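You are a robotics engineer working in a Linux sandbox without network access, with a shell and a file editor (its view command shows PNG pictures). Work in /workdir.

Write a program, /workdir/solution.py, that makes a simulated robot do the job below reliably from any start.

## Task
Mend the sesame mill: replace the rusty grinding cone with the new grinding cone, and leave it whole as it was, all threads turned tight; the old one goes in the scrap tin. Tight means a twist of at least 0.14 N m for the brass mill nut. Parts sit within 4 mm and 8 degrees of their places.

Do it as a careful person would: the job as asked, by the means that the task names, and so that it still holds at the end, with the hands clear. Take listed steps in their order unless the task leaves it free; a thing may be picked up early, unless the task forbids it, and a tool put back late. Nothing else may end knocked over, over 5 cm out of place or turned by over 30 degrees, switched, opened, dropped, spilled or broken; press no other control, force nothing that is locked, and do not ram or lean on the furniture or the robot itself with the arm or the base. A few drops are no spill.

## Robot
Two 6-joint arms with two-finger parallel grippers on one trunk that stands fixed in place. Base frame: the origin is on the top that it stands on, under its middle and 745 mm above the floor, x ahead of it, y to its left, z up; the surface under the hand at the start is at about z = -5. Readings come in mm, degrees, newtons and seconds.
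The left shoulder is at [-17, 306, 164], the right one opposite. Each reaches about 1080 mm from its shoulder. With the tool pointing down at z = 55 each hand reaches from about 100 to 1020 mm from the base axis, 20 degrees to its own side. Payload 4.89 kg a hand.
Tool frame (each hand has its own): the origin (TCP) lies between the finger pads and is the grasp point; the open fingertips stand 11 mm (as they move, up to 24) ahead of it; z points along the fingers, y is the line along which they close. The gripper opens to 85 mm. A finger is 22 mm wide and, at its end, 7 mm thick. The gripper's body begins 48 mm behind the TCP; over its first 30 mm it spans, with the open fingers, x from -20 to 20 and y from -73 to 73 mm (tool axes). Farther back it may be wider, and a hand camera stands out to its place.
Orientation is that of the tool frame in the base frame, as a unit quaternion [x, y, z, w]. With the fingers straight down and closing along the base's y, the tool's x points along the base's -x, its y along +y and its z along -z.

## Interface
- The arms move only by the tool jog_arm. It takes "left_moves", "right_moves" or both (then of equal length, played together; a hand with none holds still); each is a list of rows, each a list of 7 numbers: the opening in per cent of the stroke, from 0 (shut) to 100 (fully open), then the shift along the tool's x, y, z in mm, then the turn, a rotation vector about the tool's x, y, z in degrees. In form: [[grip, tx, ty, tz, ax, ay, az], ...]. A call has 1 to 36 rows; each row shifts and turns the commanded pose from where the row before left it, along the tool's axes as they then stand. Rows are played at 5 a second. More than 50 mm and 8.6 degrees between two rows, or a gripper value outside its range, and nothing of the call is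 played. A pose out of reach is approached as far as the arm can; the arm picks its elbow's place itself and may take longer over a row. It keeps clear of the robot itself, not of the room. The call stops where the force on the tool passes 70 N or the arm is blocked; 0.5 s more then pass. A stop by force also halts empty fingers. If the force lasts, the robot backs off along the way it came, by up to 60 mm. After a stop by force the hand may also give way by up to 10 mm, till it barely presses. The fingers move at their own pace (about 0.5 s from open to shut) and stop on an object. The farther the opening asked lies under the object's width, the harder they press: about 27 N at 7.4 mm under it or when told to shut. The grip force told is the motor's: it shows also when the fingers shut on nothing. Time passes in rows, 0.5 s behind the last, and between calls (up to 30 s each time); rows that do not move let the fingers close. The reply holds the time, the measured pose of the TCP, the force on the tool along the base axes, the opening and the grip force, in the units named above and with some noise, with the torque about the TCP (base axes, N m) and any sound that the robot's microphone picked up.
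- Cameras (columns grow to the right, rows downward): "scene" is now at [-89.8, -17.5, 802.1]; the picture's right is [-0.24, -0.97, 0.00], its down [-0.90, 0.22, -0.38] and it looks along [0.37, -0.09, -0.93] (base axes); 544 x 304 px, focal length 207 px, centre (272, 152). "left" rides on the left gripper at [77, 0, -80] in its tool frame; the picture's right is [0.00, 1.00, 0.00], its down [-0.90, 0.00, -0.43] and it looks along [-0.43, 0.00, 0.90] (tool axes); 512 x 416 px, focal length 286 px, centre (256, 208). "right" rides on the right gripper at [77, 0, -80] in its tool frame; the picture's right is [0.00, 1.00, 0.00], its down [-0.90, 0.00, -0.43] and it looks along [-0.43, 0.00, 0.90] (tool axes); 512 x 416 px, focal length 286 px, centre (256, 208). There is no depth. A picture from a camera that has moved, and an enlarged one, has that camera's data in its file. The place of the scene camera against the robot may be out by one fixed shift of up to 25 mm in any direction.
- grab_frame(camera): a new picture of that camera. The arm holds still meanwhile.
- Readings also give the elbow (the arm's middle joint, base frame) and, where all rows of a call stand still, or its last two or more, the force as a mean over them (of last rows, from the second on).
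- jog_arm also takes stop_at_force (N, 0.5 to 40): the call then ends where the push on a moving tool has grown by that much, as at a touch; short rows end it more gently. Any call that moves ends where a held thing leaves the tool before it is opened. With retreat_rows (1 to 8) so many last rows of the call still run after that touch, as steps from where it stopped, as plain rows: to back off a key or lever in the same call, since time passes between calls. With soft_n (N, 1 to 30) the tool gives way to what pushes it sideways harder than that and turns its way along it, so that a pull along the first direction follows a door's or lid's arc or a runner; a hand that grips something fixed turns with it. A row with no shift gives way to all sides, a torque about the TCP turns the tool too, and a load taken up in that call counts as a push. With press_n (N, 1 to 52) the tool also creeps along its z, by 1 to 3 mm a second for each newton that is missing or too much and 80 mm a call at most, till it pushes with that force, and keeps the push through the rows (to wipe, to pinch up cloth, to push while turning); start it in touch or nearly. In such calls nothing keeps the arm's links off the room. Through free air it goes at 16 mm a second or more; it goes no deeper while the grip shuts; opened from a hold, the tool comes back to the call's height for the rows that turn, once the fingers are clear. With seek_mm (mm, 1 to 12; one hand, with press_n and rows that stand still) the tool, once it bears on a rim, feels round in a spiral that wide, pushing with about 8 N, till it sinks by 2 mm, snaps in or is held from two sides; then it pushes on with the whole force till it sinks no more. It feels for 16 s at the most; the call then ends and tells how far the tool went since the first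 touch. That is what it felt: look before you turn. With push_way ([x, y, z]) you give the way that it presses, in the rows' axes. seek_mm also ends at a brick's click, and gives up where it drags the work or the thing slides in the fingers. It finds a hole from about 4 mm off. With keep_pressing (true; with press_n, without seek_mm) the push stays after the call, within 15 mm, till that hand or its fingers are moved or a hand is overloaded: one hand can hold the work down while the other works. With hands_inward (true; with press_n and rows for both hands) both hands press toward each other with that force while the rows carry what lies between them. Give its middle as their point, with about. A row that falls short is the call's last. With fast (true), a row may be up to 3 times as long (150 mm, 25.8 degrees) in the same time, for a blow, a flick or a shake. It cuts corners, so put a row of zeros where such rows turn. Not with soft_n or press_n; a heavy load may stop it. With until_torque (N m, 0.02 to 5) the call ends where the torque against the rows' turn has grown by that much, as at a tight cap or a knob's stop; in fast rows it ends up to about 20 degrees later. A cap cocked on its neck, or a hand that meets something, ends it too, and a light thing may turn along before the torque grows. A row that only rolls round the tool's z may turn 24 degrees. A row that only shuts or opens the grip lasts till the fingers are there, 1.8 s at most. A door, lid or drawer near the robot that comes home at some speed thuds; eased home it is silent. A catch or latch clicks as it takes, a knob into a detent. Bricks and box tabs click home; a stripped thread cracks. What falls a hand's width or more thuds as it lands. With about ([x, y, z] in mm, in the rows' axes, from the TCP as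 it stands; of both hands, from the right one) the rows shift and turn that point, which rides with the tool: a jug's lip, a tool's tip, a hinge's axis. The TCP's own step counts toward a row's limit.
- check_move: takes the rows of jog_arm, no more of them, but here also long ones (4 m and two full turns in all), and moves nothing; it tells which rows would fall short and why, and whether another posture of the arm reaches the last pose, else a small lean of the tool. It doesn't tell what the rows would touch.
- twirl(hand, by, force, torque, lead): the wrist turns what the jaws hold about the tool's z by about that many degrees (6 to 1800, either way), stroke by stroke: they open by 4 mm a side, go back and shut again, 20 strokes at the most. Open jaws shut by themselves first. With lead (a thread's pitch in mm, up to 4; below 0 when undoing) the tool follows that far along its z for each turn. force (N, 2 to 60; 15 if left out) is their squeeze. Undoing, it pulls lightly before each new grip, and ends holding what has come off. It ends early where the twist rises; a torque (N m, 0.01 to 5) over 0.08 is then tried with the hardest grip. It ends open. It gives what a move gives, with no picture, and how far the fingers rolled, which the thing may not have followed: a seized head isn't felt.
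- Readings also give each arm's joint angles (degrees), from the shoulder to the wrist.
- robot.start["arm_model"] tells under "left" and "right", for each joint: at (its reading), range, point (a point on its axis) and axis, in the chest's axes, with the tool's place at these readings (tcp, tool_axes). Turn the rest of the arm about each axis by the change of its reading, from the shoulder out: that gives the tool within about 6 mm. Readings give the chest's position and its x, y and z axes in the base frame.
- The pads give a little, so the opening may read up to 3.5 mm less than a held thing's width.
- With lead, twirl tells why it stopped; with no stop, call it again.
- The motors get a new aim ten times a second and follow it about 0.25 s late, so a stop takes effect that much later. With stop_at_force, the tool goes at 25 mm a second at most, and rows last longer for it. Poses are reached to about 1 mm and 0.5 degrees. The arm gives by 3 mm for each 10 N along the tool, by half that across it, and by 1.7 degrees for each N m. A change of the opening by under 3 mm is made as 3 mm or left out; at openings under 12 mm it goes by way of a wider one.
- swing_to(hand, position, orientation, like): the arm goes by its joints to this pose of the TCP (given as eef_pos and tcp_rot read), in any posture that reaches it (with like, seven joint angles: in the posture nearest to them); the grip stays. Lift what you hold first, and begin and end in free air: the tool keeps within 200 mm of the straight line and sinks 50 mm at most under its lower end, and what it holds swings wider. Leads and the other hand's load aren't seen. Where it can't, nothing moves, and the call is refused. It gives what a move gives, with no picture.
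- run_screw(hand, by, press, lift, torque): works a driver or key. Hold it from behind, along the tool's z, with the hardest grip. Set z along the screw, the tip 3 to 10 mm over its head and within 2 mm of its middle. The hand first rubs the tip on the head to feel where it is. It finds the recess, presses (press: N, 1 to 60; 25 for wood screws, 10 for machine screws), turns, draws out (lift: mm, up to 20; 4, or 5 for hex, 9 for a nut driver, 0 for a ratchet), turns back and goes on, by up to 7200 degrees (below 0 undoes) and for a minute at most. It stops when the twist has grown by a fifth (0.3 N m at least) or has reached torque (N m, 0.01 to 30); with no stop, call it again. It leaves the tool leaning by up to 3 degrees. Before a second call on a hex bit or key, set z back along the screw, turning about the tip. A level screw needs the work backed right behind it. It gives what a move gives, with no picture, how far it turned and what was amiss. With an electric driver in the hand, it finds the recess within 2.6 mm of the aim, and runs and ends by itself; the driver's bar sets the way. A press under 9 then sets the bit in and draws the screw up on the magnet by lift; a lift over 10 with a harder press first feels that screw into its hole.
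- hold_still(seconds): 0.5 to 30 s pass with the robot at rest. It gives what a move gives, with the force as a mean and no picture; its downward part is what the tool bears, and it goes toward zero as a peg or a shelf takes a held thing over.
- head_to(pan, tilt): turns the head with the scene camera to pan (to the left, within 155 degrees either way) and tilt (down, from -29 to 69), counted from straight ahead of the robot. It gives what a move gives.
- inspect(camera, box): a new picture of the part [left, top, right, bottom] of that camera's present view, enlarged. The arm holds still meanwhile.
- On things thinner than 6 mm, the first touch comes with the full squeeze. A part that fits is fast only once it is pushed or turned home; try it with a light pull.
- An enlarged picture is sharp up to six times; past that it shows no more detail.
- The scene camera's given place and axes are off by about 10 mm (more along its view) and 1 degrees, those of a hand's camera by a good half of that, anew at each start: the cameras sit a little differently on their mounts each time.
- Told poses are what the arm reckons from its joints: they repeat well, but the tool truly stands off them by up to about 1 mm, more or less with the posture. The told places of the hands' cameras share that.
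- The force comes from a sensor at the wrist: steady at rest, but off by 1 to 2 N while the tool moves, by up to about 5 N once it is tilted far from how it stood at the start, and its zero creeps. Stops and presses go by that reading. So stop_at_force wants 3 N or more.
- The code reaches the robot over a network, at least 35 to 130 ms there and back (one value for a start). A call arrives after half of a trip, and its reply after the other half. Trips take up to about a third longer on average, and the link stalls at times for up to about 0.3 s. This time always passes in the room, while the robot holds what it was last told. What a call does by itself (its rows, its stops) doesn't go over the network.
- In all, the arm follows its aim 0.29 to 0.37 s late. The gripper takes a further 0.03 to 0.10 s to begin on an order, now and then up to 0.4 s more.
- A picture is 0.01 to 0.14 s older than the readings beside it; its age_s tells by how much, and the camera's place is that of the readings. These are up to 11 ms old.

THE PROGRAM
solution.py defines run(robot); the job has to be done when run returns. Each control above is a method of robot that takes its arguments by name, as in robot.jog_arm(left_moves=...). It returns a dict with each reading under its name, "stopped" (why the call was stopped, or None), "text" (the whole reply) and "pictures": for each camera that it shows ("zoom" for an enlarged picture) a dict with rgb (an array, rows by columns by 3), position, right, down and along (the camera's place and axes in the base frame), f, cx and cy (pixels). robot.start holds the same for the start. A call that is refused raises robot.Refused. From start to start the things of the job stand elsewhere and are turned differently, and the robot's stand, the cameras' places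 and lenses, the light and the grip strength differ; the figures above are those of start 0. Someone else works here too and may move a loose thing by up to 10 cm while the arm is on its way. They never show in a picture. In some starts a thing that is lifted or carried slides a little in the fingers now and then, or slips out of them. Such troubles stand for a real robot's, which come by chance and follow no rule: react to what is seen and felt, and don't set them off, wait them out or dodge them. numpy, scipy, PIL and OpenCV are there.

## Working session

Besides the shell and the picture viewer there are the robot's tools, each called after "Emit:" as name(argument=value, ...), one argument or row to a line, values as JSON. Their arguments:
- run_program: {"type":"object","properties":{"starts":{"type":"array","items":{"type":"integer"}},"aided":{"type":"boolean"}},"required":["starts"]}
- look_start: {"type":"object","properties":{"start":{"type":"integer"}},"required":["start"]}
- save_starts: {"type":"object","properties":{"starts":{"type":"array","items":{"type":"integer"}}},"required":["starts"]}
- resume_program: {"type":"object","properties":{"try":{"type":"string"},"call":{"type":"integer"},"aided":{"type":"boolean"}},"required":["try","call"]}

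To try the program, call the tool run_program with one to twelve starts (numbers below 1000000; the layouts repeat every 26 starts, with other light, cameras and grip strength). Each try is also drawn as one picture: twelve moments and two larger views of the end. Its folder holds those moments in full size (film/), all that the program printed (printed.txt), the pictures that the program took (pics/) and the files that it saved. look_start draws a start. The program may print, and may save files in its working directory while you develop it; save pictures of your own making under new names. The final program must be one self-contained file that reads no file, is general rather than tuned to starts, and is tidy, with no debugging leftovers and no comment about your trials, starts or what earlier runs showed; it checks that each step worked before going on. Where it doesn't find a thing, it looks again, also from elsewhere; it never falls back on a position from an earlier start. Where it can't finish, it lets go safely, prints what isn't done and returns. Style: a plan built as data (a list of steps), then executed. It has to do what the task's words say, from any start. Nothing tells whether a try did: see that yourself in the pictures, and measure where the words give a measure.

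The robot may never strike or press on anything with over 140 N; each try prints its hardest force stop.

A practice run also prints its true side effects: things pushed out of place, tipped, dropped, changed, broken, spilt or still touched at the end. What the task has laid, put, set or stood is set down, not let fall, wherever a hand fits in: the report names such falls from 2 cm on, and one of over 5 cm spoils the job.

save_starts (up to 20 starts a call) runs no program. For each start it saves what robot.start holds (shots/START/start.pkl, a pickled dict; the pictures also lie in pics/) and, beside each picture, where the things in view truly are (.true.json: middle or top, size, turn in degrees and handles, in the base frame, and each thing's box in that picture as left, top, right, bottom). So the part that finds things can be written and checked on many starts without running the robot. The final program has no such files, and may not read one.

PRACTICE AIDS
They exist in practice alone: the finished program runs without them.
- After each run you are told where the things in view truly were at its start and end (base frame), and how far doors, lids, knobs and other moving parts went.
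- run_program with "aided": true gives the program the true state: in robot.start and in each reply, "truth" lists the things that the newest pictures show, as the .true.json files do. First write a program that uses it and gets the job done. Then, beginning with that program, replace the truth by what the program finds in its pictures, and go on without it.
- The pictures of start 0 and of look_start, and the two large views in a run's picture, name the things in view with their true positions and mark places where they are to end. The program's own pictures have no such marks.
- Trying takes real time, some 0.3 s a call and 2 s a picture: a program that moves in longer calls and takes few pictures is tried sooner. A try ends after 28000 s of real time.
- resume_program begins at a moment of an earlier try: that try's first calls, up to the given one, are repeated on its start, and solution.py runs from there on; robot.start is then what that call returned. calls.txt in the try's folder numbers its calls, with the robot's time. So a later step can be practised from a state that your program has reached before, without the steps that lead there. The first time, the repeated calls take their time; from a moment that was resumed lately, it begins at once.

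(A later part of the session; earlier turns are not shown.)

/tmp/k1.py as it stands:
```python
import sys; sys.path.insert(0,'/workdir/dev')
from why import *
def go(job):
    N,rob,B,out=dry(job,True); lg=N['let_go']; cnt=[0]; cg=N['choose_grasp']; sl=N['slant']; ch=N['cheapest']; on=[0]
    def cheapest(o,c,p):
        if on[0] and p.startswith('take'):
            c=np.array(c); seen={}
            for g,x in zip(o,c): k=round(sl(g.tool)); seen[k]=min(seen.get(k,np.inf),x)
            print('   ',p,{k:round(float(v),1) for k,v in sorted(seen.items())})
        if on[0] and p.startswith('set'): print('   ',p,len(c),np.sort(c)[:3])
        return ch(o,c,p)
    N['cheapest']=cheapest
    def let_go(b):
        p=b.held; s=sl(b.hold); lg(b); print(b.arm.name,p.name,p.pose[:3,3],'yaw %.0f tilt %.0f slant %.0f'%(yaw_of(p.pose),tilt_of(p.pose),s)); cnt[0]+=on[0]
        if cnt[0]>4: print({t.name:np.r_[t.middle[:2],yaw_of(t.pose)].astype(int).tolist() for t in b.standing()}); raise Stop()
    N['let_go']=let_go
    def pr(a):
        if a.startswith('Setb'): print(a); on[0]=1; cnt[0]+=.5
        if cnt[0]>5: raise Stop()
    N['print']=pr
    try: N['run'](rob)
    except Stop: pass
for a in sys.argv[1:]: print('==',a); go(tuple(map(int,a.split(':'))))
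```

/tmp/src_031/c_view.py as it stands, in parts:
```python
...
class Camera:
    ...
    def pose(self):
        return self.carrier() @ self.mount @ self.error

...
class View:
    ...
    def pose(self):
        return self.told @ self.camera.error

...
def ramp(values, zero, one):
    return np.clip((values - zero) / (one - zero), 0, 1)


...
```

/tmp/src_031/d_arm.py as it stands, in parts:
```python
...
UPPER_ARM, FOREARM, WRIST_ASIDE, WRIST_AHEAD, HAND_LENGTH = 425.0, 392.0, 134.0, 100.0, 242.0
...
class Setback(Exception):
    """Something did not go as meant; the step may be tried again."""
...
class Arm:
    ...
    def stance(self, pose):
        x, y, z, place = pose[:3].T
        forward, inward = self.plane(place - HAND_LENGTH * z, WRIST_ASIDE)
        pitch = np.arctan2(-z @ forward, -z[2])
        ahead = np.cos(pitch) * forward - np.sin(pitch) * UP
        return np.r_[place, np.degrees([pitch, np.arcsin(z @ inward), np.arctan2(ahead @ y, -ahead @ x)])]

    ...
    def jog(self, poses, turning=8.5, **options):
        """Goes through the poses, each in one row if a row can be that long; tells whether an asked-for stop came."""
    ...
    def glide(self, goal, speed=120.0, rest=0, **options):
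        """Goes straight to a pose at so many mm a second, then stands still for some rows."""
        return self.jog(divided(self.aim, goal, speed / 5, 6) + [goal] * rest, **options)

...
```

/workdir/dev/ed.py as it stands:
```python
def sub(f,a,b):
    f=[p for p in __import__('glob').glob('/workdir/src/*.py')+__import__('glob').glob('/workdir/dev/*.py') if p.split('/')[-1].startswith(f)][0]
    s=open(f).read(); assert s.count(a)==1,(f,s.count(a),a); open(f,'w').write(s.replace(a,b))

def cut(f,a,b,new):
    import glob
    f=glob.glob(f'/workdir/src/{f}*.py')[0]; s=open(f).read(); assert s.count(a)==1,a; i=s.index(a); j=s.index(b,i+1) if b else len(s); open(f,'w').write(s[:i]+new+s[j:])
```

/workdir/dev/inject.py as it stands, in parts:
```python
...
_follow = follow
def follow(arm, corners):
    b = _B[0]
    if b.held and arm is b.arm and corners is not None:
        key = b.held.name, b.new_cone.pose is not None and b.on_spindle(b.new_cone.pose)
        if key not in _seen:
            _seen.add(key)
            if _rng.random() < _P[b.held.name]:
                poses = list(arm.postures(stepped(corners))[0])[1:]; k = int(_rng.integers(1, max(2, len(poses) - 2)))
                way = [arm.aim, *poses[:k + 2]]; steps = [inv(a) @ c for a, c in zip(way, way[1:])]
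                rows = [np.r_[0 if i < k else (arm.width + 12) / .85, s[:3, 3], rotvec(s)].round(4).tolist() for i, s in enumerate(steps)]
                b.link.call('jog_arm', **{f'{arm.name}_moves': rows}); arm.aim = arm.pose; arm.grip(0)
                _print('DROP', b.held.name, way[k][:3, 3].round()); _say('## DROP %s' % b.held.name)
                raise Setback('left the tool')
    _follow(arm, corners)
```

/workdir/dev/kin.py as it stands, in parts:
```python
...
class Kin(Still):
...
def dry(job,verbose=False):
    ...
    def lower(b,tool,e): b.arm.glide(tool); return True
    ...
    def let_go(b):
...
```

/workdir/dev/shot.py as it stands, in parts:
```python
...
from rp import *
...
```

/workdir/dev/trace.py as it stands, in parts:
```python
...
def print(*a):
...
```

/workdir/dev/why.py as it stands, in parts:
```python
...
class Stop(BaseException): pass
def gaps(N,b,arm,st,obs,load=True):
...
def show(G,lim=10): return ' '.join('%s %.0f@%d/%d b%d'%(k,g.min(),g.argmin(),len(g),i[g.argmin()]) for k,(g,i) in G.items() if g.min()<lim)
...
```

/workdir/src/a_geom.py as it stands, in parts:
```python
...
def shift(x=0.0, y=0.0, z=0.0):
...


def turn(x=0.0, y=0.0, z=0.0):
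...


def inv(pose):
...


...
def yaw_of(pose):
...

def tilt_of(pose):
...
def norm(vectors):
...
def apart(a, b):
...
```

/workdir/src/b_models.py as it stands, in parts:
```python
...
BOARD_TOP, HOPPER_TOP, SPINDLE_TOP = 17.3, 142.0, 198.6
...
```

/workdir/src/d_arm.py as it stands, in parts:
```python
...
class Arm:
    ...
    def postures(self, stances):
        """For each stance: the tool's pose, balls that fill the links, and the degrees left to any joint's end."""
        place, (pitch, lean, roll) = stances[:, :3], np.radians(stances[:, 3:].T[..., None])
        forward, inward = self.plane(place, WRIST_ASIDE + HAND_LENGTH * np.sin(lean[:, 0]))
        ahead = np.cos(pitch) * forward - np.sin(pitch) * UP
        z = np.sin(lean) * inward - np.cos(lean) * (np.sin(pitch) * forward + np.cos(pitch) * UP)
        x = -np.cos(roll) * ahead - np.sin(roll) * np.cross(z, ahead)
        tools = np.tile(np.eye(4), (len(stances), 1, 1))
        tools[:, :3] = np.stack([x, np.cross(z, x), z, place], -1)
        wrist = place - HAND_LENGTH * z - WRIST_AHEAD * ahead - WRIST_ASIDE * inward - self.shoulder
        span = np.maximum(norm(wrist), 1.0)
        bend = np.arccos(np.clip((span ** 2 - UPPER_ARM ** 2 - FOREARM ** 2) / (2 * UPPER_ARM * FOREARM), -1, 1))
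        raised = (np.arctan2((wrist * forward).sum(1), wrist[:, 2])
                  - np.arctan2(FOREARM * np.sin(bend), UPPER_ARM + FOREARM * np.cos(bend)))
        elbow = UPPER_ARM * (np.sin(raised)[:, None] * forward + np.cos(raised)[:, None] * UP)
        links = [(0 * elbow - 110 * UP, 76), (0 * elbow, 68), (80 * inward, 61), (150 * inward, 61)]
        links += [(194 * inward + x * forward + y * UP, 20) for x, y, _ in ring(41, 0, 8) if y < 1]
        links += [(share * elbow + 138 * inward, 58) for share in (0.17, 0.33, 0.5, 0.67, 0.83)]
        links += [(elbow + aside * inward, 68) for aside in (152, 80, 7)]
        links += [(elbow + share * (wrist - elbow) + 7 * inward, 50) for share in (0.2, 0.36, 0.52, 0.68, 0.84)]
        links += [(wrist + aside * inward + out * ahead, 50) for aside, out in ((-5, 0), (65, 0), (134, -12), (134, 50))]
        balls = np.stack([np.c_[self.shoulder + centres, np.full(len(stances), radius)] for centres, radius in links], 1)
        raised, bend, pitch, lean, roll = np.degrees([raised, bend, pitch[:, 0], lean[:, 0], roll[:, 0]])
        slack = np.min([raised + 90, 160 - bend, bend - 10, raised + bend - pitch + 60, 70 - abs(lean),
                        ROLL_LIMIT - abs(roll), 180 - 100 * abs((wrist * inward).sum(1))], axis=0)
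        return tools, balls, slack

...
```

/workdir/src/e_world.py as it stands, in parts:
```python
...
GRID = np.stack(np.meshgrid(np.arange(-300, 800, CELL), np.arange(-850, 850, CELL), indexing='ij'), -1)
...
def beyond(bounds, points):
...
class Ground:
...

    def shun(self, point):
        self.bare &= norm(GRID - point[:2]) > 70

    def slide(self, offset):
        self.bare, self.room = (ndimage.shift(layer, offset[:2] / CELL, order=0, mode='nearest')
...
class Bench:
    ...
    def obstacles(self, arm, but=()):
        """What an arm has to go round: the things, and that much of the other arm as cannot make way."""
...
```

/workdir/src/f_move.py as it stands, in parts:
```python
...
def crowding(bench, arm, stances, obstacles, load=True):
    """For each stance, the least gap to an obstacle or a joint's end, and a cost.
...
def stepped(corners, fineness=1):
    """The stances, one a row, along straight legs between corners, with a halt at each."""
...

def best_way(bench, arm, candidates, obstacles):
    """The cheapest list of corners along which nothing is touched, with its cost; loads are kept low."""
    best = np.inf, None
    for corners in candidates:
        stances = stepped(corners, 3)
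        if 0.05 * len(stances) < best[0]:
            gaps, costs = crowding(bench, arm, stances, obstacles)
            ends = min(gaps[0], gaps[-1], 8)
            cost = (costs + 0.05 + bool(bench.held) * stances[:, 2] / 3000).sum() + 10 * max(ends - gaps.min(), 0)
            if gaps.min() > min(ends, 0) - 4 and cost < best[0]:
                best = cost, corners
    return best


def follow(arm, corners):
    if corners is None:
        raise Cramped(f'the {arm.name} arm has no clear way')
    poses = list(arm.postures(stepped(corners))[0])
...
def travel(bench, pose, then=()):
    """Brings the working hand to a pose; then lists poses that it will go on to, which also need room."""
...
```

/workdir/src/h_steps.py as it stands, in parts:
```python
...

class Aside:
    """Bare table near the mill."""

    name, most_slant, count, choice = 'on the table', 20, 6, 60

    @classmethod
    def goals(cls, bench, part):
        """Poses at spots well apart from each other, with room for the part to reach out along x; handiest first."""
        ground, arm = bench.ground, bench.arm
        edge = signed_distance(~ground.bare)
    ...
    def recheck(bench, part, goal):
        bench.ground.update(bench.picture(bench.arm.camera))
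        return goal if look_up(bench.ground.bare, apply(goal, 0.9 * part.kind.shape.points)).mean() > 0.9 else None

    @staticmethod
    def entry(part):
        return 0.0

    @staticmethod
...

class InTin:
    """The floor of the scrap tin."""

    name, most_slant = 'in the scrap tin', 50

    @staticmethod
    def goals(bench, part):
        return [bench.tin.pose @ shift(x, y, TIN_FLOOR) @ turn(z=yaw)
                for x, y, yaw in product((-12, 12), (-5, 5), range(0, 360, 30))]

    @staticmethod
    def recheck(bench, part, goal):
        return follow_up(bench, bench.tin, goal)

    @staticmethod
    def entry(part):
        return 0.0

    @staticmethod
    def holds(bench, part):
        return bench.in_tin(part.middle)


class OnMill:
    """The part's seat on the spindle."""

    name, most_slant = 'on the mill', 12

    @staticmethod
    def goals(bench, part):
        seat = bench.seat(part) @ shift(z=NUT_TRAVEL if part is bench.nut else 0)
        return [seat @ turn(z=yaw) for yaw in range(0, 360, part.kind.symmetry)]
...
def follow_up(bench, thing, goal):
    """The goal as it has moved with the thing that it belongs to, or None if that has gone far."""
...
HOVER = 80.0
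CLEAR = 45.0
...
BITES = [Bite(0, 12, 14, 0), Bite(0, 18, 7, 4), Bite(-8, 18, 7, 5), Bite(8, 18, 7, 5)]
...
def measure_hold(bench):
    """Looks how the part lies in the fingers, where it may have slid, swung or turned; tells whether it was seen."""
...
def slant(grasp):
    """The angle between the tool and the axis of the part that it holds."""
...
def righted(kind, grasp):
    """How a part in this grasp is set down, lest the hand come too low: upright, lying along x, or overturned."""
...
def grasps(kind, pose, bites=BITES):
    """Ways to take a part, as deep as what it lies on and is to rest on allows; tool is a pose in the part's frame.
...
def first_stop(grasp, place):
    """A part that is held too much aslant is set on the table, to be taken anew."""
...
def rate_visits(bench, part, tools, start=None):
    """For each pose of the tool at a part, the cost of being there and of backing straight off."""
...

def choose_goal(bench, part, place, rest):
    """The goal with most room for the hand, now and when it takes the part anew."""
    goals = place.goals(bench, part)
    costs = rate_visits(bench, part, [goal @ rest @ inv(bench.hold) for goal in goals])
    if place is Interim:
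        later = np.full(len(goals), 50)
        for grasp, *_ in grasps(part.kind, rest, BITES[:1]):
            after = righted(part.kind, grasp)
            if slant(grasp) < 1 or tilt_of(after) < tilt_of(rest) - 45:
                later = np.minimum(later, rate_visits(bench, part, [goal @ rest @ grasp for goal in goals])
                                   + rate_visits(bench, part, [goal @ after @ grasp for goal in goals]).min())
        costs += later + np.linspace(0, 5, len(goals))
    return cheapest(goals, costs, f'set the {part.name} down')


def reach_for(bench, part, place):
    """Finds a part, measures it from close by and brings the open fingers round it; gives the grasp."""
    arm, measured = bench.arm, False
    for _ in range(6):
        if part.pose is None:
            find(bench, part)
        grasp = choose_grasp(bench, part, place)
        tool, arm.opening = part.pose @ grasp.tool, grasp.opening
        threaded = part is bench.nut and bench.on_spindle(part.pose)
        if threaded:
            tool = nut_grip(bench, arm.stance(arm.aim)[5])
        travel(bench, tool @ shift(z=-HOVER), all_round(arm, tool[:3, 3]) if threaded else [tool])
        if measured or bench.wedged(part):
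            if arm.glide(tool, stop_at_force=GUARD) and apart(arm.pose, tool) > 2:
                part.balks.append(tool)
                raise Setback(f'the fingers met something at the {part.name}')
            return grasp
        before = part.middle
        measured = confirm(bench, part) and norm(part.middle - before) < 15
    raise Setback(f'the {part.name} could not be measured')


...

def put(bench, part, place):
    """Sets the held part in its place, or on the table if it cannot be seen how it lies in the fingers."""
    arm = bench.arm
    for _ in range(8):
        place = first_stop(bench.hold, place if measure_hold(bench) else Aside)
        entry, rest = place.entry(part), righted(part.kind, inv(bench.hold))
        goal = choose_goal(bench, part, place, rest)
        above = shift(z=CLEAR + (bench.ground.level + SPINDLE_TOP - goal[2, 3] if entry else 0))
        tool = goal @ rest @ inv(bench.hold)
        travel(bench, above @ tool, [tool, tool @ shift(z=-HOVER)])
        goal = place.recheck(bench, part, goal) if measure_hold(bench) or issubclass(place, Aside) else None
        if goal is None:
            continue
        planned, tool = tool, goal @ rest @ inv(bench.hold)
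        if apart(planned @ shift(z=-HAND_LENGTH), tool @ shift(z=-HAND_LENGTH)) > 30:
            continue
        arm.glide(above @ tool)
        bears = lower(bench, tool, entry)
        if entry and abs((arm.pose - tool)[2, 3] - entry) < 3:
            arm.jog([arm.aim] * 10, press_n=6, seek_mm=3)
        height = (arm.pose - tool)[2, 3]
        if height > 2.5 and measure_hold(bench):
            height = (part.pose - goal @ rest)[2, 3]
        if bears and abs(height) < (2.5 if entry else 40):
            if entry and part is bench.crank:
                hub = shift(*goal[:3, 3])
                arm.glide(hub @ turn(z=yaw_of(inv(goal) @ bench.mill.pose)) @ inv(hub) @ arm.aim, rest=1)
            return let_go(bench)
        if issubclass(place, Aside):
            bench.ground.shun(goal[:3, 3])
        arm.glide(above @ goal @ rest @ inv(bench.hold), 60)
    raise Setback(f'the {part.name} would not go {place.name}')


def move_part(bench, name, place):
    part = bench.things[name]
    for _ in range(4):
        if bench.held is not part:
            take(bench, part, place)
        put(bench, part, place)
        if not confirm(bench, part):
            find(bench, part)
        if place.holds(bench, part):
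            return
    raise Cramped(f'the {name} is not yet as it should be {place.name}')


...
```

```bash
cd /workdir && OMP_NUM_THREADS=1 python /tmp/k1.py 173:674; cat dev/why.py; grep -n "Waist\|waists\|symmetry" src/b_models.py; sed -n 60,135p src/b_models.py
```

```text
== 173:674
left nut [315. -55. -10.] yaw -120 tilt 0 slant 0
left crank [ 330. -205.  -10.] yaw -30 tilt 0 slant 0
left rusty cone [ 158. -180.   -6.] yaw -47 tilt 0 slant 0
left new cone [197. 140.  73.] yaw -26 tilt 0 slant 0
Setback: the crank has slipped out of the fingers.
    take the crank {0: inf, 15: 52.8, 30: 53.0, 45: 53.0, 60: 53.0}
    take the crank {0: inf, 15: 5.4, 30: 5.8, 45: 5.8, 60: 5.8}
    set the crank down 97 [3. 3. 3.]
left crank [ 375. -250.   -9.] yaw 120 tilt 0 slant 15
    take the crank {0: inf, 15: 5.3, 30: 5.7, 45: 5.7, 60: 5.7}
    take the crank {0: inf, 15: 5.4, 30: 5.8, 45: 5.8, 60: 5.8}
    set the crank down 97 [3. 3. 3.]
left crank [ 375. -250.   -9.] yaw 120 tilt 0 slant 15
    take the crank {0: inf, 15: 5.3, 30: 5.7, 45: 5.7, 60: 5.7}
    take the crank {0: inf, 15: 5.4, 30: 5.8, 45: 5.8, 60: 5.8}
    set the crank down 97 [3. 3. 3.]
left crank [ 375. -250.  -10.] yaw 120 tilt 0 slant 15
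    take the crank {0: inf, 15: 5.3, 30: 5.7, 45: 5.7, 60: 5.7}
    take the crank {0: inf, 15: 5.4, 30: 5.8, 45: 5.8, 60: 5.8}
    set the crank down 97 [3. 3. 3.]
left crank [ 375. -250.   -9.] yaw 120 tilt 0 slant 15
{'mill': [197, 140, -25], 'scrap tin': [150, -190, -107], 'leaflet': [413, 264, -99], 'nut': [315, -54, -119], 'crank': [354, -213, 119], 'rusty cone': [158, -179, -46], 'new cone': [197, 140, -26]}
import sys; sys.path.insert(0,'/workdir/dev')
from kin import *
np.set_printoptions(suppress=True,precision=0,linewidth=200)
class Stop(BaseException): pass
def gaps(N,b,arm,st,obs,load=True):
    links,hand,slack=b.balls(arm,st,load); mv=np.concatenate([links[:,2:],hand],1); tr=links[:,None,:14]; G={}
    for o in [*obs,N['MAST']]:
        d=o.distance(mv[...,:3])-mv[...,3]-10*(o is N['MAST']); G[getattr(o,'name','mast' if o is N['MAST'] else 'arm')]=d.min(1),d.argmin(1)+2
    d=(norm(hand[:,:,None,:3]-tr[...,:3])-hand[:,:,None,3]-tr[...,3]).min(1); G['self']=d.min(1),d.argmin(1); G['joint']=2*slack,0*d.argmin(1); d=mv[...,2]-mv[...,3]-b.ground.level; G['table']=d.min(1),d.argmin(1)+2
    return G
def show(G,lim=10): return ' '.join('%s %.0f@%d/%d b%d'%(k,g.min(),g.argmin(),len(g),i[g.argmin()]) for k,(g,i) in G.items() if g.min()<lim)
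def why(job):
    N,rob,B,out=dry(job,True); bw=N['best_way']; last=[]
    def best_way(b,arm,c,obs): c=list(c); last.append((b,arm,c,obs)); return bw(b,arm,c,obs)
    N['best_way']=best_way; rt=N['rate']; R=[]
    def rate(b,arm,poses,but=(),start=None): r=rt(b,arm,poses,but,start); R.append((b,arm,poses,but,r)); return r
    N['rate']=rate; cg=N['choose_grasp']
    def choose(*a): R.clear(); return cg(*a)
    N['choose_grasp']=choose
    def pr(a):
        if a.startswith('Setback'): print(job,a); out.append(a); raise Stop()
    N['print']=pr
    try: N['run'](rob)
    except Stop: pass
    b=(last or R)[-1][0]; print(' ',{t.name:np.r_[t.middle[:2],yaw_of(t.pose)].astype(int).tolist() for t in b.standing()},b.arm.name,b.arm.stance(b.arm.aim),b.idle.stance(b.idle.aim))
    if not out: return
    if 'clear way' in out[-1]:
        b,arm,c,obs=last[-1]; print('  ',c[0])
        for w in c[:1]+c[-6:]: print('    ',len(w),w[1][2],show(gaps(N,b,arm,N['stepped'](w,3),obs)))
    elif 'out of the way' in out[-1]:
        for b,arm,c,obs in last[-60::6]: print('    ',arm.name,c[0][-1],show(gaps(N,b,arm,N['stepped'](c[0],3),obs)))
    else:
        for b,arm,poses,but,r in R[-24:]: st=np.array([arm.stance(p) for p in poses]); print('    ',arm.name,len(poses),st[-1],'%.1f'%r.min(),show(gaps(N,b,arm,st,b.obstacles(arm,but),False),0))
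if __name__=='__main__':
    for a in sys.argv[1:]: why(tuple(map(int,(a+':0').split(':')[:2])))
49:Waist = namedtuple('Waist', 'x z width sides slants')
53:    """A part of the mill: it fits every symmetry degrees, at the height seat, after sliding on by entry.
55:    It stands in the first of its rests and lies in the second. The fingers take it at one of its waists, best
59:    def __init__(self, shape, bulk, rests, waists, symmetry, seat, entry):
61:        self.waists, self.symmetry, self.seat, self.entry = waists, symmetry, seat, entry
62:        self.waist, self.width = waists[0].z, waists[0].width
82:    waists = [Waist(0, 72, 24, flats, range(0, 166, 15)), Waist(0, 27, 47, flats, range(90, 151, 15))]
83:    return PartKind(shape, bulk, rests, waists, symmetry=90, seat=83.0, entry=115.6)
122:    [Waist(0, 10.5, 30, range(0, 360, 30), range(0, 181, 15))], symmetry=30, seat=184.0, entry=7.3)
131:    [Waist(0, 7.5, 32, (0, 180), (0, 15, 30, 165, 180)), Waist(88, 34, 23, (90, 270), range(15, 136, 15)),
132:     Waist(88, 34, 23, range(45, 360, 90), (30, 45, 60))],
133:    symmetry=360, seat=168.5, entry=14.5)
        super().__init__(shape, bulk, rests)
        self.waists, self.symmetry, self.seat, self.entry = waists, symmetry, seat, entry
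        self.waist, self.width = waists[0].z, waists[0].width
        self.yaws = [yaw for yaw in range(-42, 43, 6) if abs(yaw) <= rests[0][1] / 2]

    def tumbled(self, point, anchor, most_tilt):
        """Poses of all attitudes up to that tilt, with the anchor at a point."""
        return [shift(*point) @ turn(z=heading) @ turn(y=tilt) @ turn(z=roll) @ inv(shift(*anchor))
                for tilt in range(20, most_tilt + 1, 20) for heading in np.arange(0, 360, 20 / np.sin(np.radians(tilt)))
                for roll in range(0, self.rests[0][1], 24)]


def cone_kind(colour):
    shape = Shape([lathe((16.5, 0), (24, 30), (13, 34)), lathe((13, 34), (13, 85)),
                   block((-8.75, 8.75), (-8.75, 8.75), (85, 100))],
                  marks=[(ring(5.9, 100), (0, 0, 1)), (ring(5.9, 0), (0, 0, -1))],
                  paint=[(colour, np.vstack([lathe((19, 10), (22, 22), (18.5, 32), (13, 48), (13, 63), (13, 78), sides=8),
                                             ring(8.75, 93, 4), oblong(7, 7, 100)]))])
    bulk = [lathe((17, 0), (25, 30), (13, 35), sides=12), lathe((13.5, 34), (13.5, 85), sides=12),
            block((-8.5, 8.5), (-8.5, 8.5), (85, 99))]
    rests = [(UPRIGHT, 90), *((turn(y=tilt) @ turn(z=roll), 360) for tilt, roll in product((99.5, 72), (22.5, -22.5)))]
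    flats = np.arange(22.5, 360, 45)
    waists = [Waist(0, 72, 24, flats, range(0, 166, 15)), Waist(0, 27, 47, flats, range(90, 151, 15))]
    return PartKind(shape, bulk, rests, waists, symmetry=90, seat=83.0, entry=115.6)


def leaflet_kind():
    face = shift(y=-95, z=2) @ turn(x=62)
    sheet = apply(face, block((-210, 210), (0, 297), (-0.5, 0)))

    def printed(spots):
        return apply(face, [(u, v, 0) for u, v in spots])

    drawings = [[(76, 15), (187, 15), (187, 113), (76, 113)], [(-181, 168), (-128, 138), (-88, 165)],
                [(-55, 41), (8, 10), (56, 39)]]
    paint = [('brown', printed(product((85, 178), (25, 103)))),
             ('brown', printed([(-155, 165), (-132, 155), (-108, 165), (-132, 185), (-28, 38), (5, 26), (32, 38), (0, 60)])),
             ('paper', printed([*product((-190, -75, 62), (65, 95, 140, 200)), (-25, 145), (60, 283), (180, 283), (190, 190)]))]
    shape = Shape([sheet], [(printed(drawing), face[:3, 2]) for drawing in drawings], paint=paint, tint=0.85, spacing=8)
    return Kind(shape, [np.vstack([sheet, oblong(210, 97, 0)]) * (1.05, 1, 1)], [(UPRIGHT, 360)])


SPINDLE = Shape(screens=[lathe((4.5, 183), (4.5, SPINDLE_TOP), sides=8)])
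MILL = MillKind(
    Shape([block((-84.7, 84.7), (-74.6, 74.6), (0, BOARD_TOP)), lathe((51.7, BOARD_TOP), (51.7, 24.4)),
           lathe((32.6, 113.5), (57.1, 139.7), (55.8, HOPPER_TOP), sides=96)],
          screens=[lathe((32.6, 75), (32.6, 113.5), sides=12), lathe((26, 24), (26, 75), sides=8),
                   lathe((18, 139), (23, 201), sides=8)],
          paint=[('brown', np.vstack([oblong(75, 65, 17.5), oblong(75, 25, 17.5), oblong(30, 65, 17.5)]))], spacing=4),
    [block((-85, 85), (-75, 75), (0, 18)), lathe((55, 18), (59, 142), sides=12), lathe((6, 140), (6, 199), sides=8)],
    [(UPRIGHT, 180)])
TIN = Kind(
    Shape([rounded(74.6, 59.6, 10, 0, 30)], paint=[('blue', np.vstack([oblong(55, 40, 30), oblong(20, 15, 30)]))],
          spacing=4),
    [block((-75, 75), (y, y + 4), (0, 30)) for y in (-60, 56)] + [block((x, x + 4), (-60, 60), (0, 30)) for x in (-75, 71)],
    [(UPRIGHT, 180)])
NUT = PartKind(
    Shape([lathe((15.05, 5), (15.05, 16), sides=48), lathe((8, 0), (8, 5))],
          marks=[(ring(4.35, 16, 24), (0, 0, 1)), (ring(4.35, 0, 24), (0, 0, -1))],
          paint=[('brass', np.vstack([ring(10, 16, 8), ring(15, 10, 8), ring(11.5, 5, 8)]))]),
    [lathe((15.5, 0), (15.5, 16), sides=12)],
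    [(UPRIGHT, 1), (turn(y=90), 360), (turn(y=180), 1)],
    [Waist(0, 10.5, 30, range(0, 360, 30), range(0, 181, 15))], symmetry=30, seat=184.0, entry=7.3)
CRANK = PartKind(
    Shape([block((-15.9, 15.9), (-15.9, 15.9), (0, 14.8)), block((15.9, 98), (-6.8, 6.8), (0.5, 5.9)),
           lathe((7, 5.9), (11.3, 30), (11.7, 40), (10, 44), sides=16, x=88)],
          marks=[(oblong(9.35, 9.35, 14.8), (0, 0, 1)), (oblong(9.35, 9.35, 0), (0, 0, -1))],
          paint=[('brass', np.vstack([ring(6, 44, 4, 88), ring(11.3, 30, 6, 88)])),
                 ('black', np.vstack([oblong(12.5, 12.5, 14.8), oblong(12.5, 12.5, 0), block((30, 45, 60), (0,), (0.5, 5.9))]))]),
    [block((-16, 16), (-16, 16), (0, 15)), block((16, 98), (-7, 7), (0, 6)), lathe((12, 6), (12, 44), sides=8, x=88)],
    [(UPRIGHT, 360), (turn(y=3.3) @ turn(x=90), 360), (turn(y=3.3) @ turn(x=-90), 360), (turn(y=197.3), 360)],
    [Waist(0, 7.5, 32, (0, 180), (0, 15, 30, 165, 180)), Waist(88, 34, 23, (90, 270), range(15, 136, 15)),
     Waist(88, 34, 23, range(45, 360, 90), (30, 45, 60))],
    symmetry=360, seat=168.5, entry=14.5)
KINDS = {'mill': MILL, 'scrap tin': TIN, 'leaflet': leaflet_kind(), 'nut': NUT, 'crank': CRANK,
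         'rusty cone': cone_kind('brown'), 'new cone': cone_kind('steel')}
```

```bash
cd /workdir && cat src/g_look.py
```

```text
from f_move import *

# ---------------------------------------------------------------- finding and measuring

SEEN, SURELY_SEEN = 0.42, 0.5
ELBOW_ROOM = 345.0
EASY_REACH = 480.0
SIDES = range(0, 360, 30)
LOOKOUTS = [(190, (0, 0, 0)), (150, (22, 0, 30)), (150, (-6, 22, -30)), *((125, (0, 0, roll)) for roll in (-135, -45, 45, 135))]


def leeway(bench, camera, thing, pose):
    """How far a thing may be off a supposed pose: along x, y and z, and turned about them."""
    if thing not in bench.parts and not camera.calibrated:
        return 10, 10, 20, 0.003, 0.003, 10
    if bench.on_spindle(pose):
        return 5, 5, 3, *[1 if thing is bench.crank else 0.02] * 2, 10
    if bench.on_mill(pose):
        return 10, 10, 10, 10, 10, 10
    if tilt_of(pose) > 10:
        return 10, 10, 0.5, 3, 3, 10
    return 10, 10, 0.003, 0.003, 0.003, 10


def measure(bench, camera, thing, poses, radius):
    """Takes a close-up and fits the thing within radius mm of any of the poses: the pose or None, and its agreement."""
    view = bench.close_up(camera, thing, poses, radius + 3)
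    fits = []
    for tilt in {round(tilt_of(pose) / 20) for pose in poses}:
        alike = [pose for pose in poses if round(tilt_of(pose) / 20) == tilt]
        spread = leeway(bench, camera, thing, alike[0])
        if spread[2] > 10:
            alike = [shift(*share * (view.eye - pose[:3, 3])) @ pose for pose in alike for share in (0, -0.03, 0.03)]
        fits.append(match(view, thing.kind.shape, alike, radius, spread))
    pose, score = max(fits, key=lambda fit: fit[1])
    if thing in (bench.tin, bench.leaflet):
        pose = shift(*view.on_plane(view.pixels(pose[:3, 3]), bench.ground.level)) @ turn(z=yaw_of(pose))
    return pose if score > SEEN else None, score


def resting_poses(bench, camera, thing, place):
    level = bench.floor(place) if thing in bench.parts else bench.ground.level
    return thing.kind.resting(camera.pose[:3, 3], place, level, 7.5)


def spot(bench, camera, thing):
    """Looks all over a camera's view for a thing: its pose, or None."""
    shape, boxes = thing.kind.shape, [None]
    if camera is bench.head and thing in bench.parts:
        boxes = [np.r_[left, top, left + 0.4, top + 0.4] * np.tile(camera.size, 2)
                 for left, top in product((0.14, 0.46), (0.13, 0.45))]
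    found = [sighting for box in boxes for sighting in
             sightings(bench.picture(camera, thing, box), thing.kind, bench.ground.level, bench.ground.likelihood)]
    places, fits = [], [(None, 0.0)]
    for pose, score in sorted(found, key=lambda sighting: -sighting[1]):
        place = apply(pose, shape.middle)
        if score > 0.08 and len(places) < 4 and fits[-1][1] < 0.6 and all(norm(place - other) > 30 for other in places):
            places.append(place)
            fits.append(measure(bench, camera, thing, resting_poses(bench, camera, thing, place), max(35, 8 * shape.grain)))
    pose, score = max(fits, key=lambda fit: fit[1])
    return pose if score > SURELY_SEEN or not camera.calibrated else None


def look_round(bench, thing):
    """Looks for a thing with the head as it stands, then turned to either side; tells whether it was found."""
    if bench.note(thing, spot(bench, bench.head, thing)):
        return True
    pan, tilt = bench.link.readings['head pan, tilt']
    for side in (-80, 80):
        bench.turn_head(side, tilt)
        if bench.note(thing, spot(bench, bench.head, thing)):
            break
    bench.turn_head(pan, tilt)
    return thing.pose is not None


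def discover(bench, thing):
    """Finds a thing while the arms stay where they are; gives the camera that sees it."""
    if look_round(bench, thing):
        return bench.head
    for arm, roll in product((bench.arm, bench.idle), (0, -120, 120)):
        if arm.aim[2, 3] > 300:
            arm.roll(roll - arm.stance(arm.aim)[5])
            if bench.note(thing, spot(bench, arm.camera, thing)):
                return arm.camera
    raise Setback(f'the {thing.name} is nowhere to be seen')


def places_to_look(bench, thing):
    """Where a thing was last, where the head camera takes it to be, and then all over the table."""
    last = next(pose for pose in (thing.pose, thing.last_pose, bench.tin.pose) if pose is not None)[:3, 3]
    yield last
    grid = bench.ground.points[20::40, 10::40].reshape(-1, 3)
    for count, point in enumerate(sorted(grid[bench.ground.likelihood(grid) == 1], key=lambda point: norm(point - last))):
        pose = None if count % 3 else spot(bench, bench.head, thing)
        if pose is not None:
            yield pose[:3, 3]
        yield point


def wedged_nut(bench, views):
    """The nut's pose if the views show brass between the cone and the hopper's wall, else None."""
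    poses = [bench.mill.pose @ turn(z=heading) @ WEDGED for heading in range(0, 360, 3)]
    points = np.array([apply(pose, lathe((5, 10), (13, 7), (13, 14), sides=12)) for pose in poses])
    seen = [view.unscreened(points) for view in views]
    brass = [sample(view.hues['brass'], view.pixels(points)) for view in views]
    shares = np.multiply(seen, brass).sum((0, 2)) / (np.sum(seen, (0, 2)) + 1)
    return poses[shares.argmax()] if shares.max() > 0.35 else None


def fell_on_mill(bench, part):
    """Looks from all sides whether a part lost near the mill has slid down the spindle, hangs on it or lies in the hopper."""
    arm, mill = bench.arm, bench.mill.pose
    if part.last_pose is None or norm((part.last_pose - mill)[:2, 3]) > 200:
        return False
    seat, kind = bench.seat(part), part.kind
    rise = min(kind.entry, 15)
    guesses = [([seat @ shift(z=z) @ turn(z=yaw) for z in (0, rise) for yaw in range(0, kind.rests[0][1], 6)], 4),
               (kind.tumbled(apply(seat, (0, 0, rise + 10)), (0, 0, 8), 40), 12)]
    if part is not bench.nut:
        guesses.append((kind.tumbled(apply(mill, (0, 0, HOPPER_TOP + 5)), kind.shape.middle, 160), 45))
    stations, views, best = all_round(arm, apply(mill, (0, 0, OVERHEAD)))[::3], [], (None, SURELY_SEEN)
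    part.pose = None
    for station in compress(stations, rate(bench, arm, stations) < 5):
        travel(bench, station)
        part.pose = seat
        views.append(bench.picture(arm.camera, part))
        best = max(best, *(measure(bench, arm.camera, part, *guess) for guess in guesses), key=lambda fit: fit[1])
        part.pose = best[0]
    if views and part is bench.nut and part.pose is None:
        part.pose = wedged_nut(bench, views)
    return part.pose is not None


def find(bench, thing):
    """Searches for a thing with the hand camera."""
    for count, point in enumerate(places_to_look(bench, thing)):
        if hover(bench, point) and bench.note(thing, spot(bench, bench.arm.camera, thing)):
            return
        if count == 0 and fell_on_mill(bench, thing):
            return
    raise Setback(f'the {thing.name} is nowhere to be seen')


def confirm(bench, thing, radius=12):
    """Measures a thing anew with the hand camera; tells whether it is in view."""
    camera, pose = bench.arm.camera, thing.pose
    if thing not in bench.parts:
        poses = [pose @ turn(z=yaw) for yaw in (0, -5, 5)]
    elif bench.on_spindle(pose):
        if not confirm(bench, bench.mill):
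            find(bench, bench.mill)
        upright = shift(*thing.pose[:3, 3]) @ turn(z=yaw_of(thing.pose))
        poses, radius = [upright @ turn(z=yaw) @ turn(y=SAG * (thing is bench.crank)) for yaw in thing.kind.yaws], 4
    elif bench.on_mill(pose):
        poses = [pose]
    else:
        poses = [pose, *resting_poses(bench, camera, thing, thing.middle)]
    if bench.note(thing, measure(bench, camera, thing, poses, radius)[0]) or bench.note(thing, spot(bench, camera, thing)):
        return True
    if thing in bench.parts:
        thing.lose()
    return False


def orient_mill(bench, camera):
    """The board looks the same from either end: takes the end that the crank points to for its front."""
    mill, crank = bench.mill, bench.crank
    crank.pose = bench.seat(crank)
    pose, _ = measure(bench, camera, crank, [crank.pose @ turn(z=yaw) @ turn(y=SAG) for yaw in range(0, 360, 6)], 6)
    if pose is not None:
        if abs(yaw_of(inv(mill.pose) @ pose)) > 90:
            mill.pose = mill.pose @ turn(z=180)
        crank.pose = bench.seat(crank) @ turn(z=yaw_of(inv(mill.pose) @ pose))
    elif camera.calibrated:
        raise Setback('the crank is not seen on the mill')


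def survey(bench):
    """Finds the things roughly, and the bare table between them."""
    camera = discover(bench, bench.mill)
    orient_mill(bench, camera)
    drop = (bench.ground.level - bench.mill.pose[2, 3]) * UP
    bench.note(bench.mill, shift(*drop) @ bench.mill.pose)
    if camera is bench.head:
        bench.correct_head(drop)
    discover(bench, bench.tin)
    arms = bench.arm, bench.idle
    feet = np.vstack([ring(70, 0) + arm.shoulder for arm in arms])
    free = np.vstack([np.r_[ring(ELBOW_ROOM, 0) + arm.shoulder, ring(90, 0) + arm.pose[:3, 3]] for arm in arms])
    bench.ground.chart(bench.picture(bench.head), [bench.mill, bench.tin], feet, free)
    look_round(bench, bench.leaflet)
    bench.note(bench.new_cone, spot(bench, bench.head, bench.new_cone))


def fit_camera(views, sights, level_pose, whole):
    """The hand camera's error and the mill's pose that agree with every view; sights are the mill's poses as seen."""
    camera, shape = views[0].camera, MILL.shape

    def unpack(values):
        return (camera.error @ shift(*values[:3]) @ turn(*values[3:6]),
                shift(*values[6:9]) @ level_pose @ turn(z=values[9]))

    def misses(values):
        error, pose = unpack(values)
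        return np.concatenate([(view.pixels(apply(pose, shape.points[::20]), view.told @ error)
                                - view.pixels(apply(sight, shape.points[::20]))).ravel() for view, sight in zip(views, sights)])

    def layout(values):
        error, pose = unpack(rough + values)
        return [(view, view.told @ error, *item) for view in views
                for item in [(shape, pose)] + whole * [(NUT.shape, pose @ shift(z=NUT.seat))]]

    rough = least_squares(misses, np.zeros(10)).x
    return unpack(rough + fit_edges(layout, np.full(10, 3.0), (3, 3, 2, 1.5, 1, 0.7, 0.5, 0.5)))


def lookouts(bench, arm, side):
    rim = apply(bench.mill.pose, (0, 0, HOPPER_TOP))
    return [facing(arm, rim, distance, apply(turn(z=side), wrist)) for distance, wrist in LOOKOUTS]


def lookout_costs(bench, arm):
    return [rate(bench, arm, lookouts(bench, arm, side)).sum() for side in SIDES]


def calibrate(bench):
    """Looks at the mill from several sides to learn how the hand camera sits, and so where the mill truly stands."""
    arm, mill = bench.arm, bench.mill
    arm.opening = STROKE
    side = cheapest(SIDES, lookout_costs(bench, arm), 'look at the mill')
    views, sights = [], []
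    for index in range(len(LOOKOUTS)):
        poses = lookouts(bench, arm, side)
        travel(bench, poses[index], poses)
        view = bench.close_up(arm.camera, mill, [mill.pose], 15 if index else 60)
        sight, score = match(view, MILL.shape, [mill.pose @ turn(z=yaw) for yaw in range(-12, 13, 4)],
                             30 if index else 60, (10, 10, 10, 1, 1, 10))
        if score < SEEN:
            find(bench, mill)
            raise Setback('the mill is not where it was')
        views.append(view)
        sights.append(sight)
        bench.note(mill, shift(*sight[:3, 3]) @ turn(z=yaw_of(sight)))
    alone = sum(agreement(view, MILL.shape, sight) for view, sight in zip(views, sights))
    before = arm.camera.error
    arm.camera.error, pose = fit_camera(views, sights, mill.pose, whole=not bench.idle.camera.calibrated)
    if sum(agreement(view, MILL.shape, pose) for view in views) < 0.7 * alone:
        arm.camera.error = before
        raise Setback('the views of the mill do not agree')
    arm.camera.calibrated, bench.ground.level = True, pose[2, 3]
    bench.note(mill, pose)


def pick_arm(bench, cramped):
    """Puts the arm with most room to work; cramped lists an arm once for each time that it has lacked room."""
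    things = [thing for thing in (bench.mill, bench.tin, bench.new_cone) if thing.pose is not None]
    sites = np.array([thing.middle + rise * UP for thing, rise in zip(things, (110, 80, 40))])

    def bother(arm):
        at_mill, *others = (rate(bench, arm, all_round(arm, site), bench.parts) for site in sites)
        return (min(at_mill.max() + min(lookout_costs(bench, arm)) / 3, 20) + sum(min(*costs, 3) for costs in others)
                + abs(norm(sites - arm.shoulder) - EASY_REACH).sum() / 200 - 30 * arm.camera.calibrated + 100 * cramped.count(arm))

    if things and not bench.held:
        bench.arm, bench.idle = sorted((bench.arm, bench.idle), key=bother)
        if bench.idle.camera.calibrated and not bench.arm.camera.calibrated:
            calibrate(bench)


def take_bearings(bench):
    """Calibrates the working hand's camera, and corrects the head camera by it."""
    mill = bench.mill
    sight, _ = measure(bench, bench.head, mill, [mill.pose], 45)
    calibrate(bench)
    if sight is not None and apart(mill.pose, sight) < 60:
        offset = (mill.pose - sight)[:3, 3]
        bench.correct_head(offset)
        bench.ground.slide(offset)
        for thing in set(bench.standing()) - {mill, bench.crank}:
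            thing.pose = thing.kind.laid(thing.pose, thing.middle + offset, bench.ground.level)
    for part in (bench.nut, bench.rusty_cone):
        part.pose = bench.seat(part)
    orient_mill(bench, bench.arm.camera)
```

```bash
cd /workdir && cat > /tmp/k3.py <<'E'
import sys; sys.path.insert(0,'/workdir/dev')
from why import *
N,rob,B,out=dry((173,674),True); rc=N['rate_carry']; on=[0]
def rate_carry(b,part,grasp,goals):
    r=rc(b,part,grasp,goals)
    if on[0] and N['slant'](grasp)<1:
        arm=b.arm
        for nm,t in (('pick',part.pose@grasp),('goal',goals[0]@grasp)):
            st=np.array([arm.stance(t)]); print(nm,st[0],N['rate_visits'](b,part,[t]),show(gaps(N,b,arm,st,b.obstacles(arm,[part]),False),20))
        on[0]+=1
        if on[0]>6: raise Stop()
    return r
N['rate_carry']=rate_carry
def pr(a):
    if a.startswith('Setb'): print(a); on[0]=1
N['print']=pr
try: N['run'](rob)
except Stop: pass
E
OMP_NUM_THREADS=1 python /tmp/k3.py
```

```text
Setback: the crank has slipped out of the fingers.
pick [ 343. -220.   17.    0.   -0. -179.] [inf] joint -27@0/1 b0 table 4@0/1 b26
goal [197. 140. 186.  -0.  -0. -13.] [2.] mill 14@0/1 b40 new cone 10@0/1 b26
pick [ 343. -220.   17.   -0.    0.    1.] [1.] table 4@0/1 b26
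goal [197. 140. 186.   0.   0. 167.] [inf] mill 14@0/1 b32 new cone 10@0/1 b36 joint -5@0/1 b0
pick [ 343. -220.   17.    0.   -0. -179.] [inf] joint -27@0/1 b0 table 3@0/1 b26
goal [197. 140. 186.  -0.  -0. -13.] [2.] mill 11@0/1 b40 new cone 7@0/1 b26
pick [ 343. -220.   17.   -0.    0.    1.] [1.] table 3@0/1 b26
goal [197. 140. 186.   0.   0. 167.] [inf] mill 11@0/1 b32 new cone 7@0/1 b36 joint -5@0/1 b0
pick [ 348. -227.   17.    0.   -0. -179.] [inf] joint -27@0/1 b0 table 3@0/1 b26
goal [190. 144. 186.  -0.  -0. -13.] [3.] mill 11@0/1 b34 new cone 5@0/1 b26
pick [ 339. -213.   17.   -0.    0.    1.] [1.] table 3@0/1 b26
goal [204. 136. 186.   0.   0. 168.] [inf] mill 11@0/1 b26 new cone 5@0/1 b34 joint -6@0/1 b0
```

```bash
cd /workdir && cp -r src /tmp/src_034 && cat > /tmp/e.py <<'E'
import sys; sys.path.insert(0,'/workdir/dev')
from ed import *
sub('d_','''        links += [(wrist + aside * inward + out * ahead, 50) for aside, out in ((-5, 0), (65, 0), (134, -12), (134, 50))]
''','''        links += [(elbow + 1.025 * (wrist - elbow), 58), (wrist + 65 * inward, 52)]
        links += [(wrist + WRIST_ASIDE * inward + out * ahead, radius) for out, radius in ((-12, 56), (50, 52))]
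''')
cut('h_','def choose_goal','def reach_for','''def choose_goal(bench, part, stop, place):
    """The goal at a stop with most room for the hand, now and when it takes the part on to its place."""
    goals, rest = stop.goals(bench, part), righted(part.kind, inv(bench.hold))
    costs = rate_visits(bench, part, [goal @ rest @ inv(bench.hold) for goal in goals])
    if stop is Interim:
        later, ends = np.full(len(goals), 50), place.goals(bench, part)
        for grasp, *_ in grasps(part.kind, rest, BITES[:1]):
            after, straight = righted(part.kind, grasp), slant(grasp) < 1
            if straight or tilt_of(after) < tilt_of(rest) - 45:
                onward = rate_visits(bench, part, [goal @ after @ grasp for goal in (ends if straight else goals)])
                later = np.minimum(later, rate_visits(bench, part, [goal @ rest @ grasp for goal in goals]) + min(*onward, 25))
        costs += later + np.linspace(0, 5, len(goals))
    return cheapest(goals, costs, f'set the {part.name} down')


''')
cut('h_','def put(','def move_part','''def put(bench, part, place):
    """Sets the held part in its place, or on the table if it cannot be seen how it lies in the fingers."""
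    arm, stop = bench.arm, place
    for _ in range(8):
        stop = first_stop(bench.hold, stop if measure_hold(bench) else Aside)
        entry, rest = stop.entry(part), righted(part.kind, inv(bench.hold))
        goal = choose_goal(bench, part, stop, place)
        above = shift(z=CLEAR + (bench.ground.level + SPINDLE_TOP - goal[2, 3] if entry else 0))
        tool = goal @ rest @ inv(bench.hold)
        try:
            travel(bench, above @ tool, [tool, tool @ shift(z=-HOVER)])
        except Cramped:
            stop.shun(bench, goal)
            raise
        goal = stop.recheck(bench, part, goal) if measure_hold(bench) or issubclass(stop, Aside) else None
        if goal is None:
            continue
        planned, tool = tool, goal @ rest @ inv(bench.hold)
        if apart(planned @ shift(z=-HAND_LENGTH), tool @ shift(z=-HAND_LENGTH)) > 30:
            continue
        arm.glide(above @ tool)
        bears = lower(bench, tool, entry)
        if entry and abs((arm.pose - tool)[2, 3] - entry) < 3:
            arm.jog([arm.aim] * 10, press_n=6, seek_mm=3)
        height = (arm.pose - tool)[2, 3]
        if height > 2.5 and measure_hold(bench):
            height = (part.pose - goal @ rest)[2, 3]
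        if bears and abs(height) < (2.5 if entry else 40):
            if entry and part is bench.crank:
                hub = shift(*goal[:3, 3])
                arm.glide(hub @ turn(z=yaw_of(inv(goal) @ bench.mill.pose)) @ inv(hub) @ arm.aim, rest=1)
            return let_go(bench)
        stop.shun(bench, goal)
        arm.glide(above @ goal @ rest @ inv(bench.hold), 60)
    raise Setback(f'the {part.name} would not go {stop.name}')


''')
sub('h_','''class Aside:
''','''class Place:
    """Where a part may go: goals gives its poses there, recheck one anew from close by, and holds tells if it is there."""

    @staticmethod
    def entry(part):
        """How far the part slides on to something before it rests."""
        return 0.0

    @staticmethod
    def shun(bench, goal):
        """Notes that a goal has failed, if there are others."""


class Aside(Place):
''')
sub('h_','''> 0.9 else None

    @staticmethod
    def entry(part):
        return 0.0
''','''> 0.9 else None

    @staticmethod
    def shun(bench, goal):
        bench.ground.bare &= norm(GRID - goal[:2, 3]) > 70
''')
sub('e_','''    def shun(self, point):
        self.bare &= norm(GRID - point[:2]) > 70

''','')
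sub('h_','''        return follow_up(bench, bench.tin, goal)

    @staticmethod
    def entry(part):
        return 0.0
''','''        return follow_up(bench, bench.tin, goal)
''')
sub('h_','class InTin:','class InTin(Place):')
sub('h_','class OnMill:','class OnMill(Place):')
cut('f_','def best_way','def follow','''def best_way(bench, arm, candidates, obstacles):
    """The cheapest list of corners along which nothing is touched, with its cost; loads stay low and well over the table."""
    best = np.inf, None
    for corners in candidates:
        stances = stepped(corners, 3)
        if 0.05 * len(stances) < best[0]:
            gaps, costs = crowding(bench, arm, stances, obstacles)
            if bench.held and arm is bench.arm:
                costs += stances[:, 2] / 3000 + 0.3 * ramp(beyond(bench.ground.outline, stances), -150, 0)
            ends = min(gaps[0], gaps[-1], 8)
            cost = (costs + 0.05).sum() + 10 * max(ends - gaps.min(), 0)
            if gaps.min() > min(ends, 0) - 4 and cost < best[0]:
                best = cost, corners
    return best


''')
E
python /tmp/e.py && cat /tmp/k2.py && cat dev/inject.py && grep -n "shun\|choose_goal" dev/*.py; OMP_NUM_THREADS=1 timeout 500 python dev/kin.py 173:674 33:434
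```

```text
import sys; sys.path.insert(0,'/workdir/dev')
from why import *
def go(job,want,skip):
    N,rob,B,out=dry(job,True); cg=N['choose_grasp']; on=[0]
    def choose(b,part,place):
        if on[0]: on[0]+=1
        if on[0]>skip:
            print(part.pose[:3,3])
            for g in N['grasps'](part.kind,part.pose):
                if round(N['slant'](g.tool))==want:
                    b.arm.opening=g.opening; t=part.pose@g.tool; P=[t,t@shift(z=-80)]; st=np.array([b.arm.stance(p) for p in P]); 
                    print(g.cost,st[0],N['rate'](b,b.arm,P,[part]),N['crowding'](b,b.arm,st,b.obstacles(b.arm,[part]),False)[1],show(gaps(N,b,b.arm,st,b.obstacles(b.arm,[part]),False),3))
            raise Stop()
        return cg(b,part,place)
    N['choose_grasp']=choose
    def pr(a):
        if a.startswith('Setb'): on[0]=1
    N['print']=pr
    try: N['run'](rob)
    except Stop: pass
go((29,329),60,7)


# ---- development only: drops on purpose
_rng = None; _seen = set(); _B = []; _SEED = 2; _P = {'nut': .4, 'crank': .9, 'rusty cone': .25, 'new cone': .25}
_init = Bench.__init__
def _bench(s, robot):
    global _rng
    _init(s, robot); _B.append(s); _rng = np.random.default_rng(int(np.asarray(robot.start['pictures']['scene']['rgb'])[::9, ::9].sum()) + _SEED)
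Bench.__init__ = _bench
_follow = follow
def follow(arm, corners):
    b = _B[0]
    if b.held and arm is b.arm and corners is not None:
        key = b.held.name, b.new_cone.pose is not None and b.on_spindle(b.new_cone.pose)
        if key not in _seen:
            _seen.add(key)
            if _rng.random() < _P[b.held.name]:
                poses = list(arm.postures(stepped(corners))[0])[1:]; k = int(_rng.integers(1, max(2, len(poses) - 2)))
                way = [arm.aim, *poses[:k + 2]]; steps = [inv(a) @ c for a, c in zip(way, way[1:])]
                rows = [np.r_[0 if i < k else (arm.width + 12) / .85, s[:3, 3], rotvec(s)].round(4).tolist() for i, s in enumerate(steps)]
                b.link.call('jog_arm', **{f'{arm.name}_moves': rows}); arm.aim = arm.pose; arm.grip(0)
                _print('DROP', b.held.name, way[k][:3, 3].round()); _say('## DROP %s' % b.held.name)
                raise Setback('left the tool')
    _follow(arm, corners)
(173, 674) 229s cpu25 Lnu0/0 <cra[ 315 -100] r0> Lcr15/15 
(33, 434) 147s cpu19 Rnu0/0 Rru15/15 <nut[75 90] r1> ['Not done: set the nut on the spindle; turn th', 'Setback: the hand has no room to look at the ', 'Setback: the hand has no room to take the nut']
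```

```bash
cd /workdir && sed -i 's/^go((29,329),60,7)/for w in sys.argv[2:]: go(tuple(map(int,sys.argv[1].split(":"))),int(w),1)/' /tmp/k2.py && OMP_NUM_THREADS=1 python /tmp/k2.py 33:434 90 60 120
```

```text
[69. 85. 11.]
0 [77. 92. 23. -0. -0. 35.] [inf inf] [23.  6.] mast -36@0/2 b47
0 [  77.   92.   23.    0.   -0. -145.] [11. inf] [6. 4.] crank -13@1/2 b47 mast -2@0/2 b24
4 [77. 92. 29. -0. -0. 35.] [inf inf] [23.  6.] mast -36@0/2 b47
4 [  77.   92.   29.    0.   -0. -145.] [ 9. inf] [5. 5.] crank -13@1/2 b47 mast -1@0/2 b24
5 [71. 87. 29. -0. -0. 36.] [inf inf] [33.  8.] mast -41@0/2 b47
5 [  83.   96.   29.    0.   -0. -145.] [ 6. inf] [6. 4.] crank -17@1/2 b47 mast 2@0/2 b24
5 [83. 96. 29. -0. -0. 35.] [inf inf] [17.  5.] mast -31@0/2 b47
5 [  71.   87.   29.    0.   -0. -144.] [inf inf] [6. 6.] crank -10@1/2 b47 mast -4@0/2 b24
[69. 85. 11.]
0 [  88.  100.   24.   27.   13. -155.] [inf inf] [25. 17.] mill -33@0/2 b47 crank -25@0/2 b44 new cone -20@1/2 b47
4 [  88.  100.   26.   27.   13. -155.] [inf inf] [25. 16.] mill -33@0/2 b47 crank -25@0/2 b44 new cone -20@1/2 b47
5 [  90.  101.   24.   27.   13. -156.] [inf inf] [29. 16.] mill -35@0/2 b47 crank -26@0/2 b44 new cone -20@1/2 b47
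[69. 85. 11.]
0 [ 72.  88.  24. -22. -21.  41.] [inf inf] [68. 68.] mast -72@0/2 b47
0 [  72.   88.   24.  -22.  -21. -139.] [inf inf] [68. 68.] mast -71@1/2 b46
4 [ 70.  86.  26. -22. -21.  42.] [inf inf] [68. 68.] mast -73@1/2 b45
4 [  70.   86.   26.  -22.  -21. -138.] [inf inf] [68. 68.] mast -73@1/2 b45
5 [ 64.  82.  24. -22. -21.  42.] [inf inf] [68. 68.] mast -78@0/2 b46
5 [  75.   90.   30.  -22.  -21. -139.] [inf inf] [68. 68.] mast -75@1/2 b46
5 [ 75.  90.  30. -22. -21.  41.] [inf inf] [68. 68.] mast -75@1/2 b46
5 [  64.   82.   24.  -22.  -21. -138.] [inf inf] [68. 68.] mast -78@0/2 b46
```

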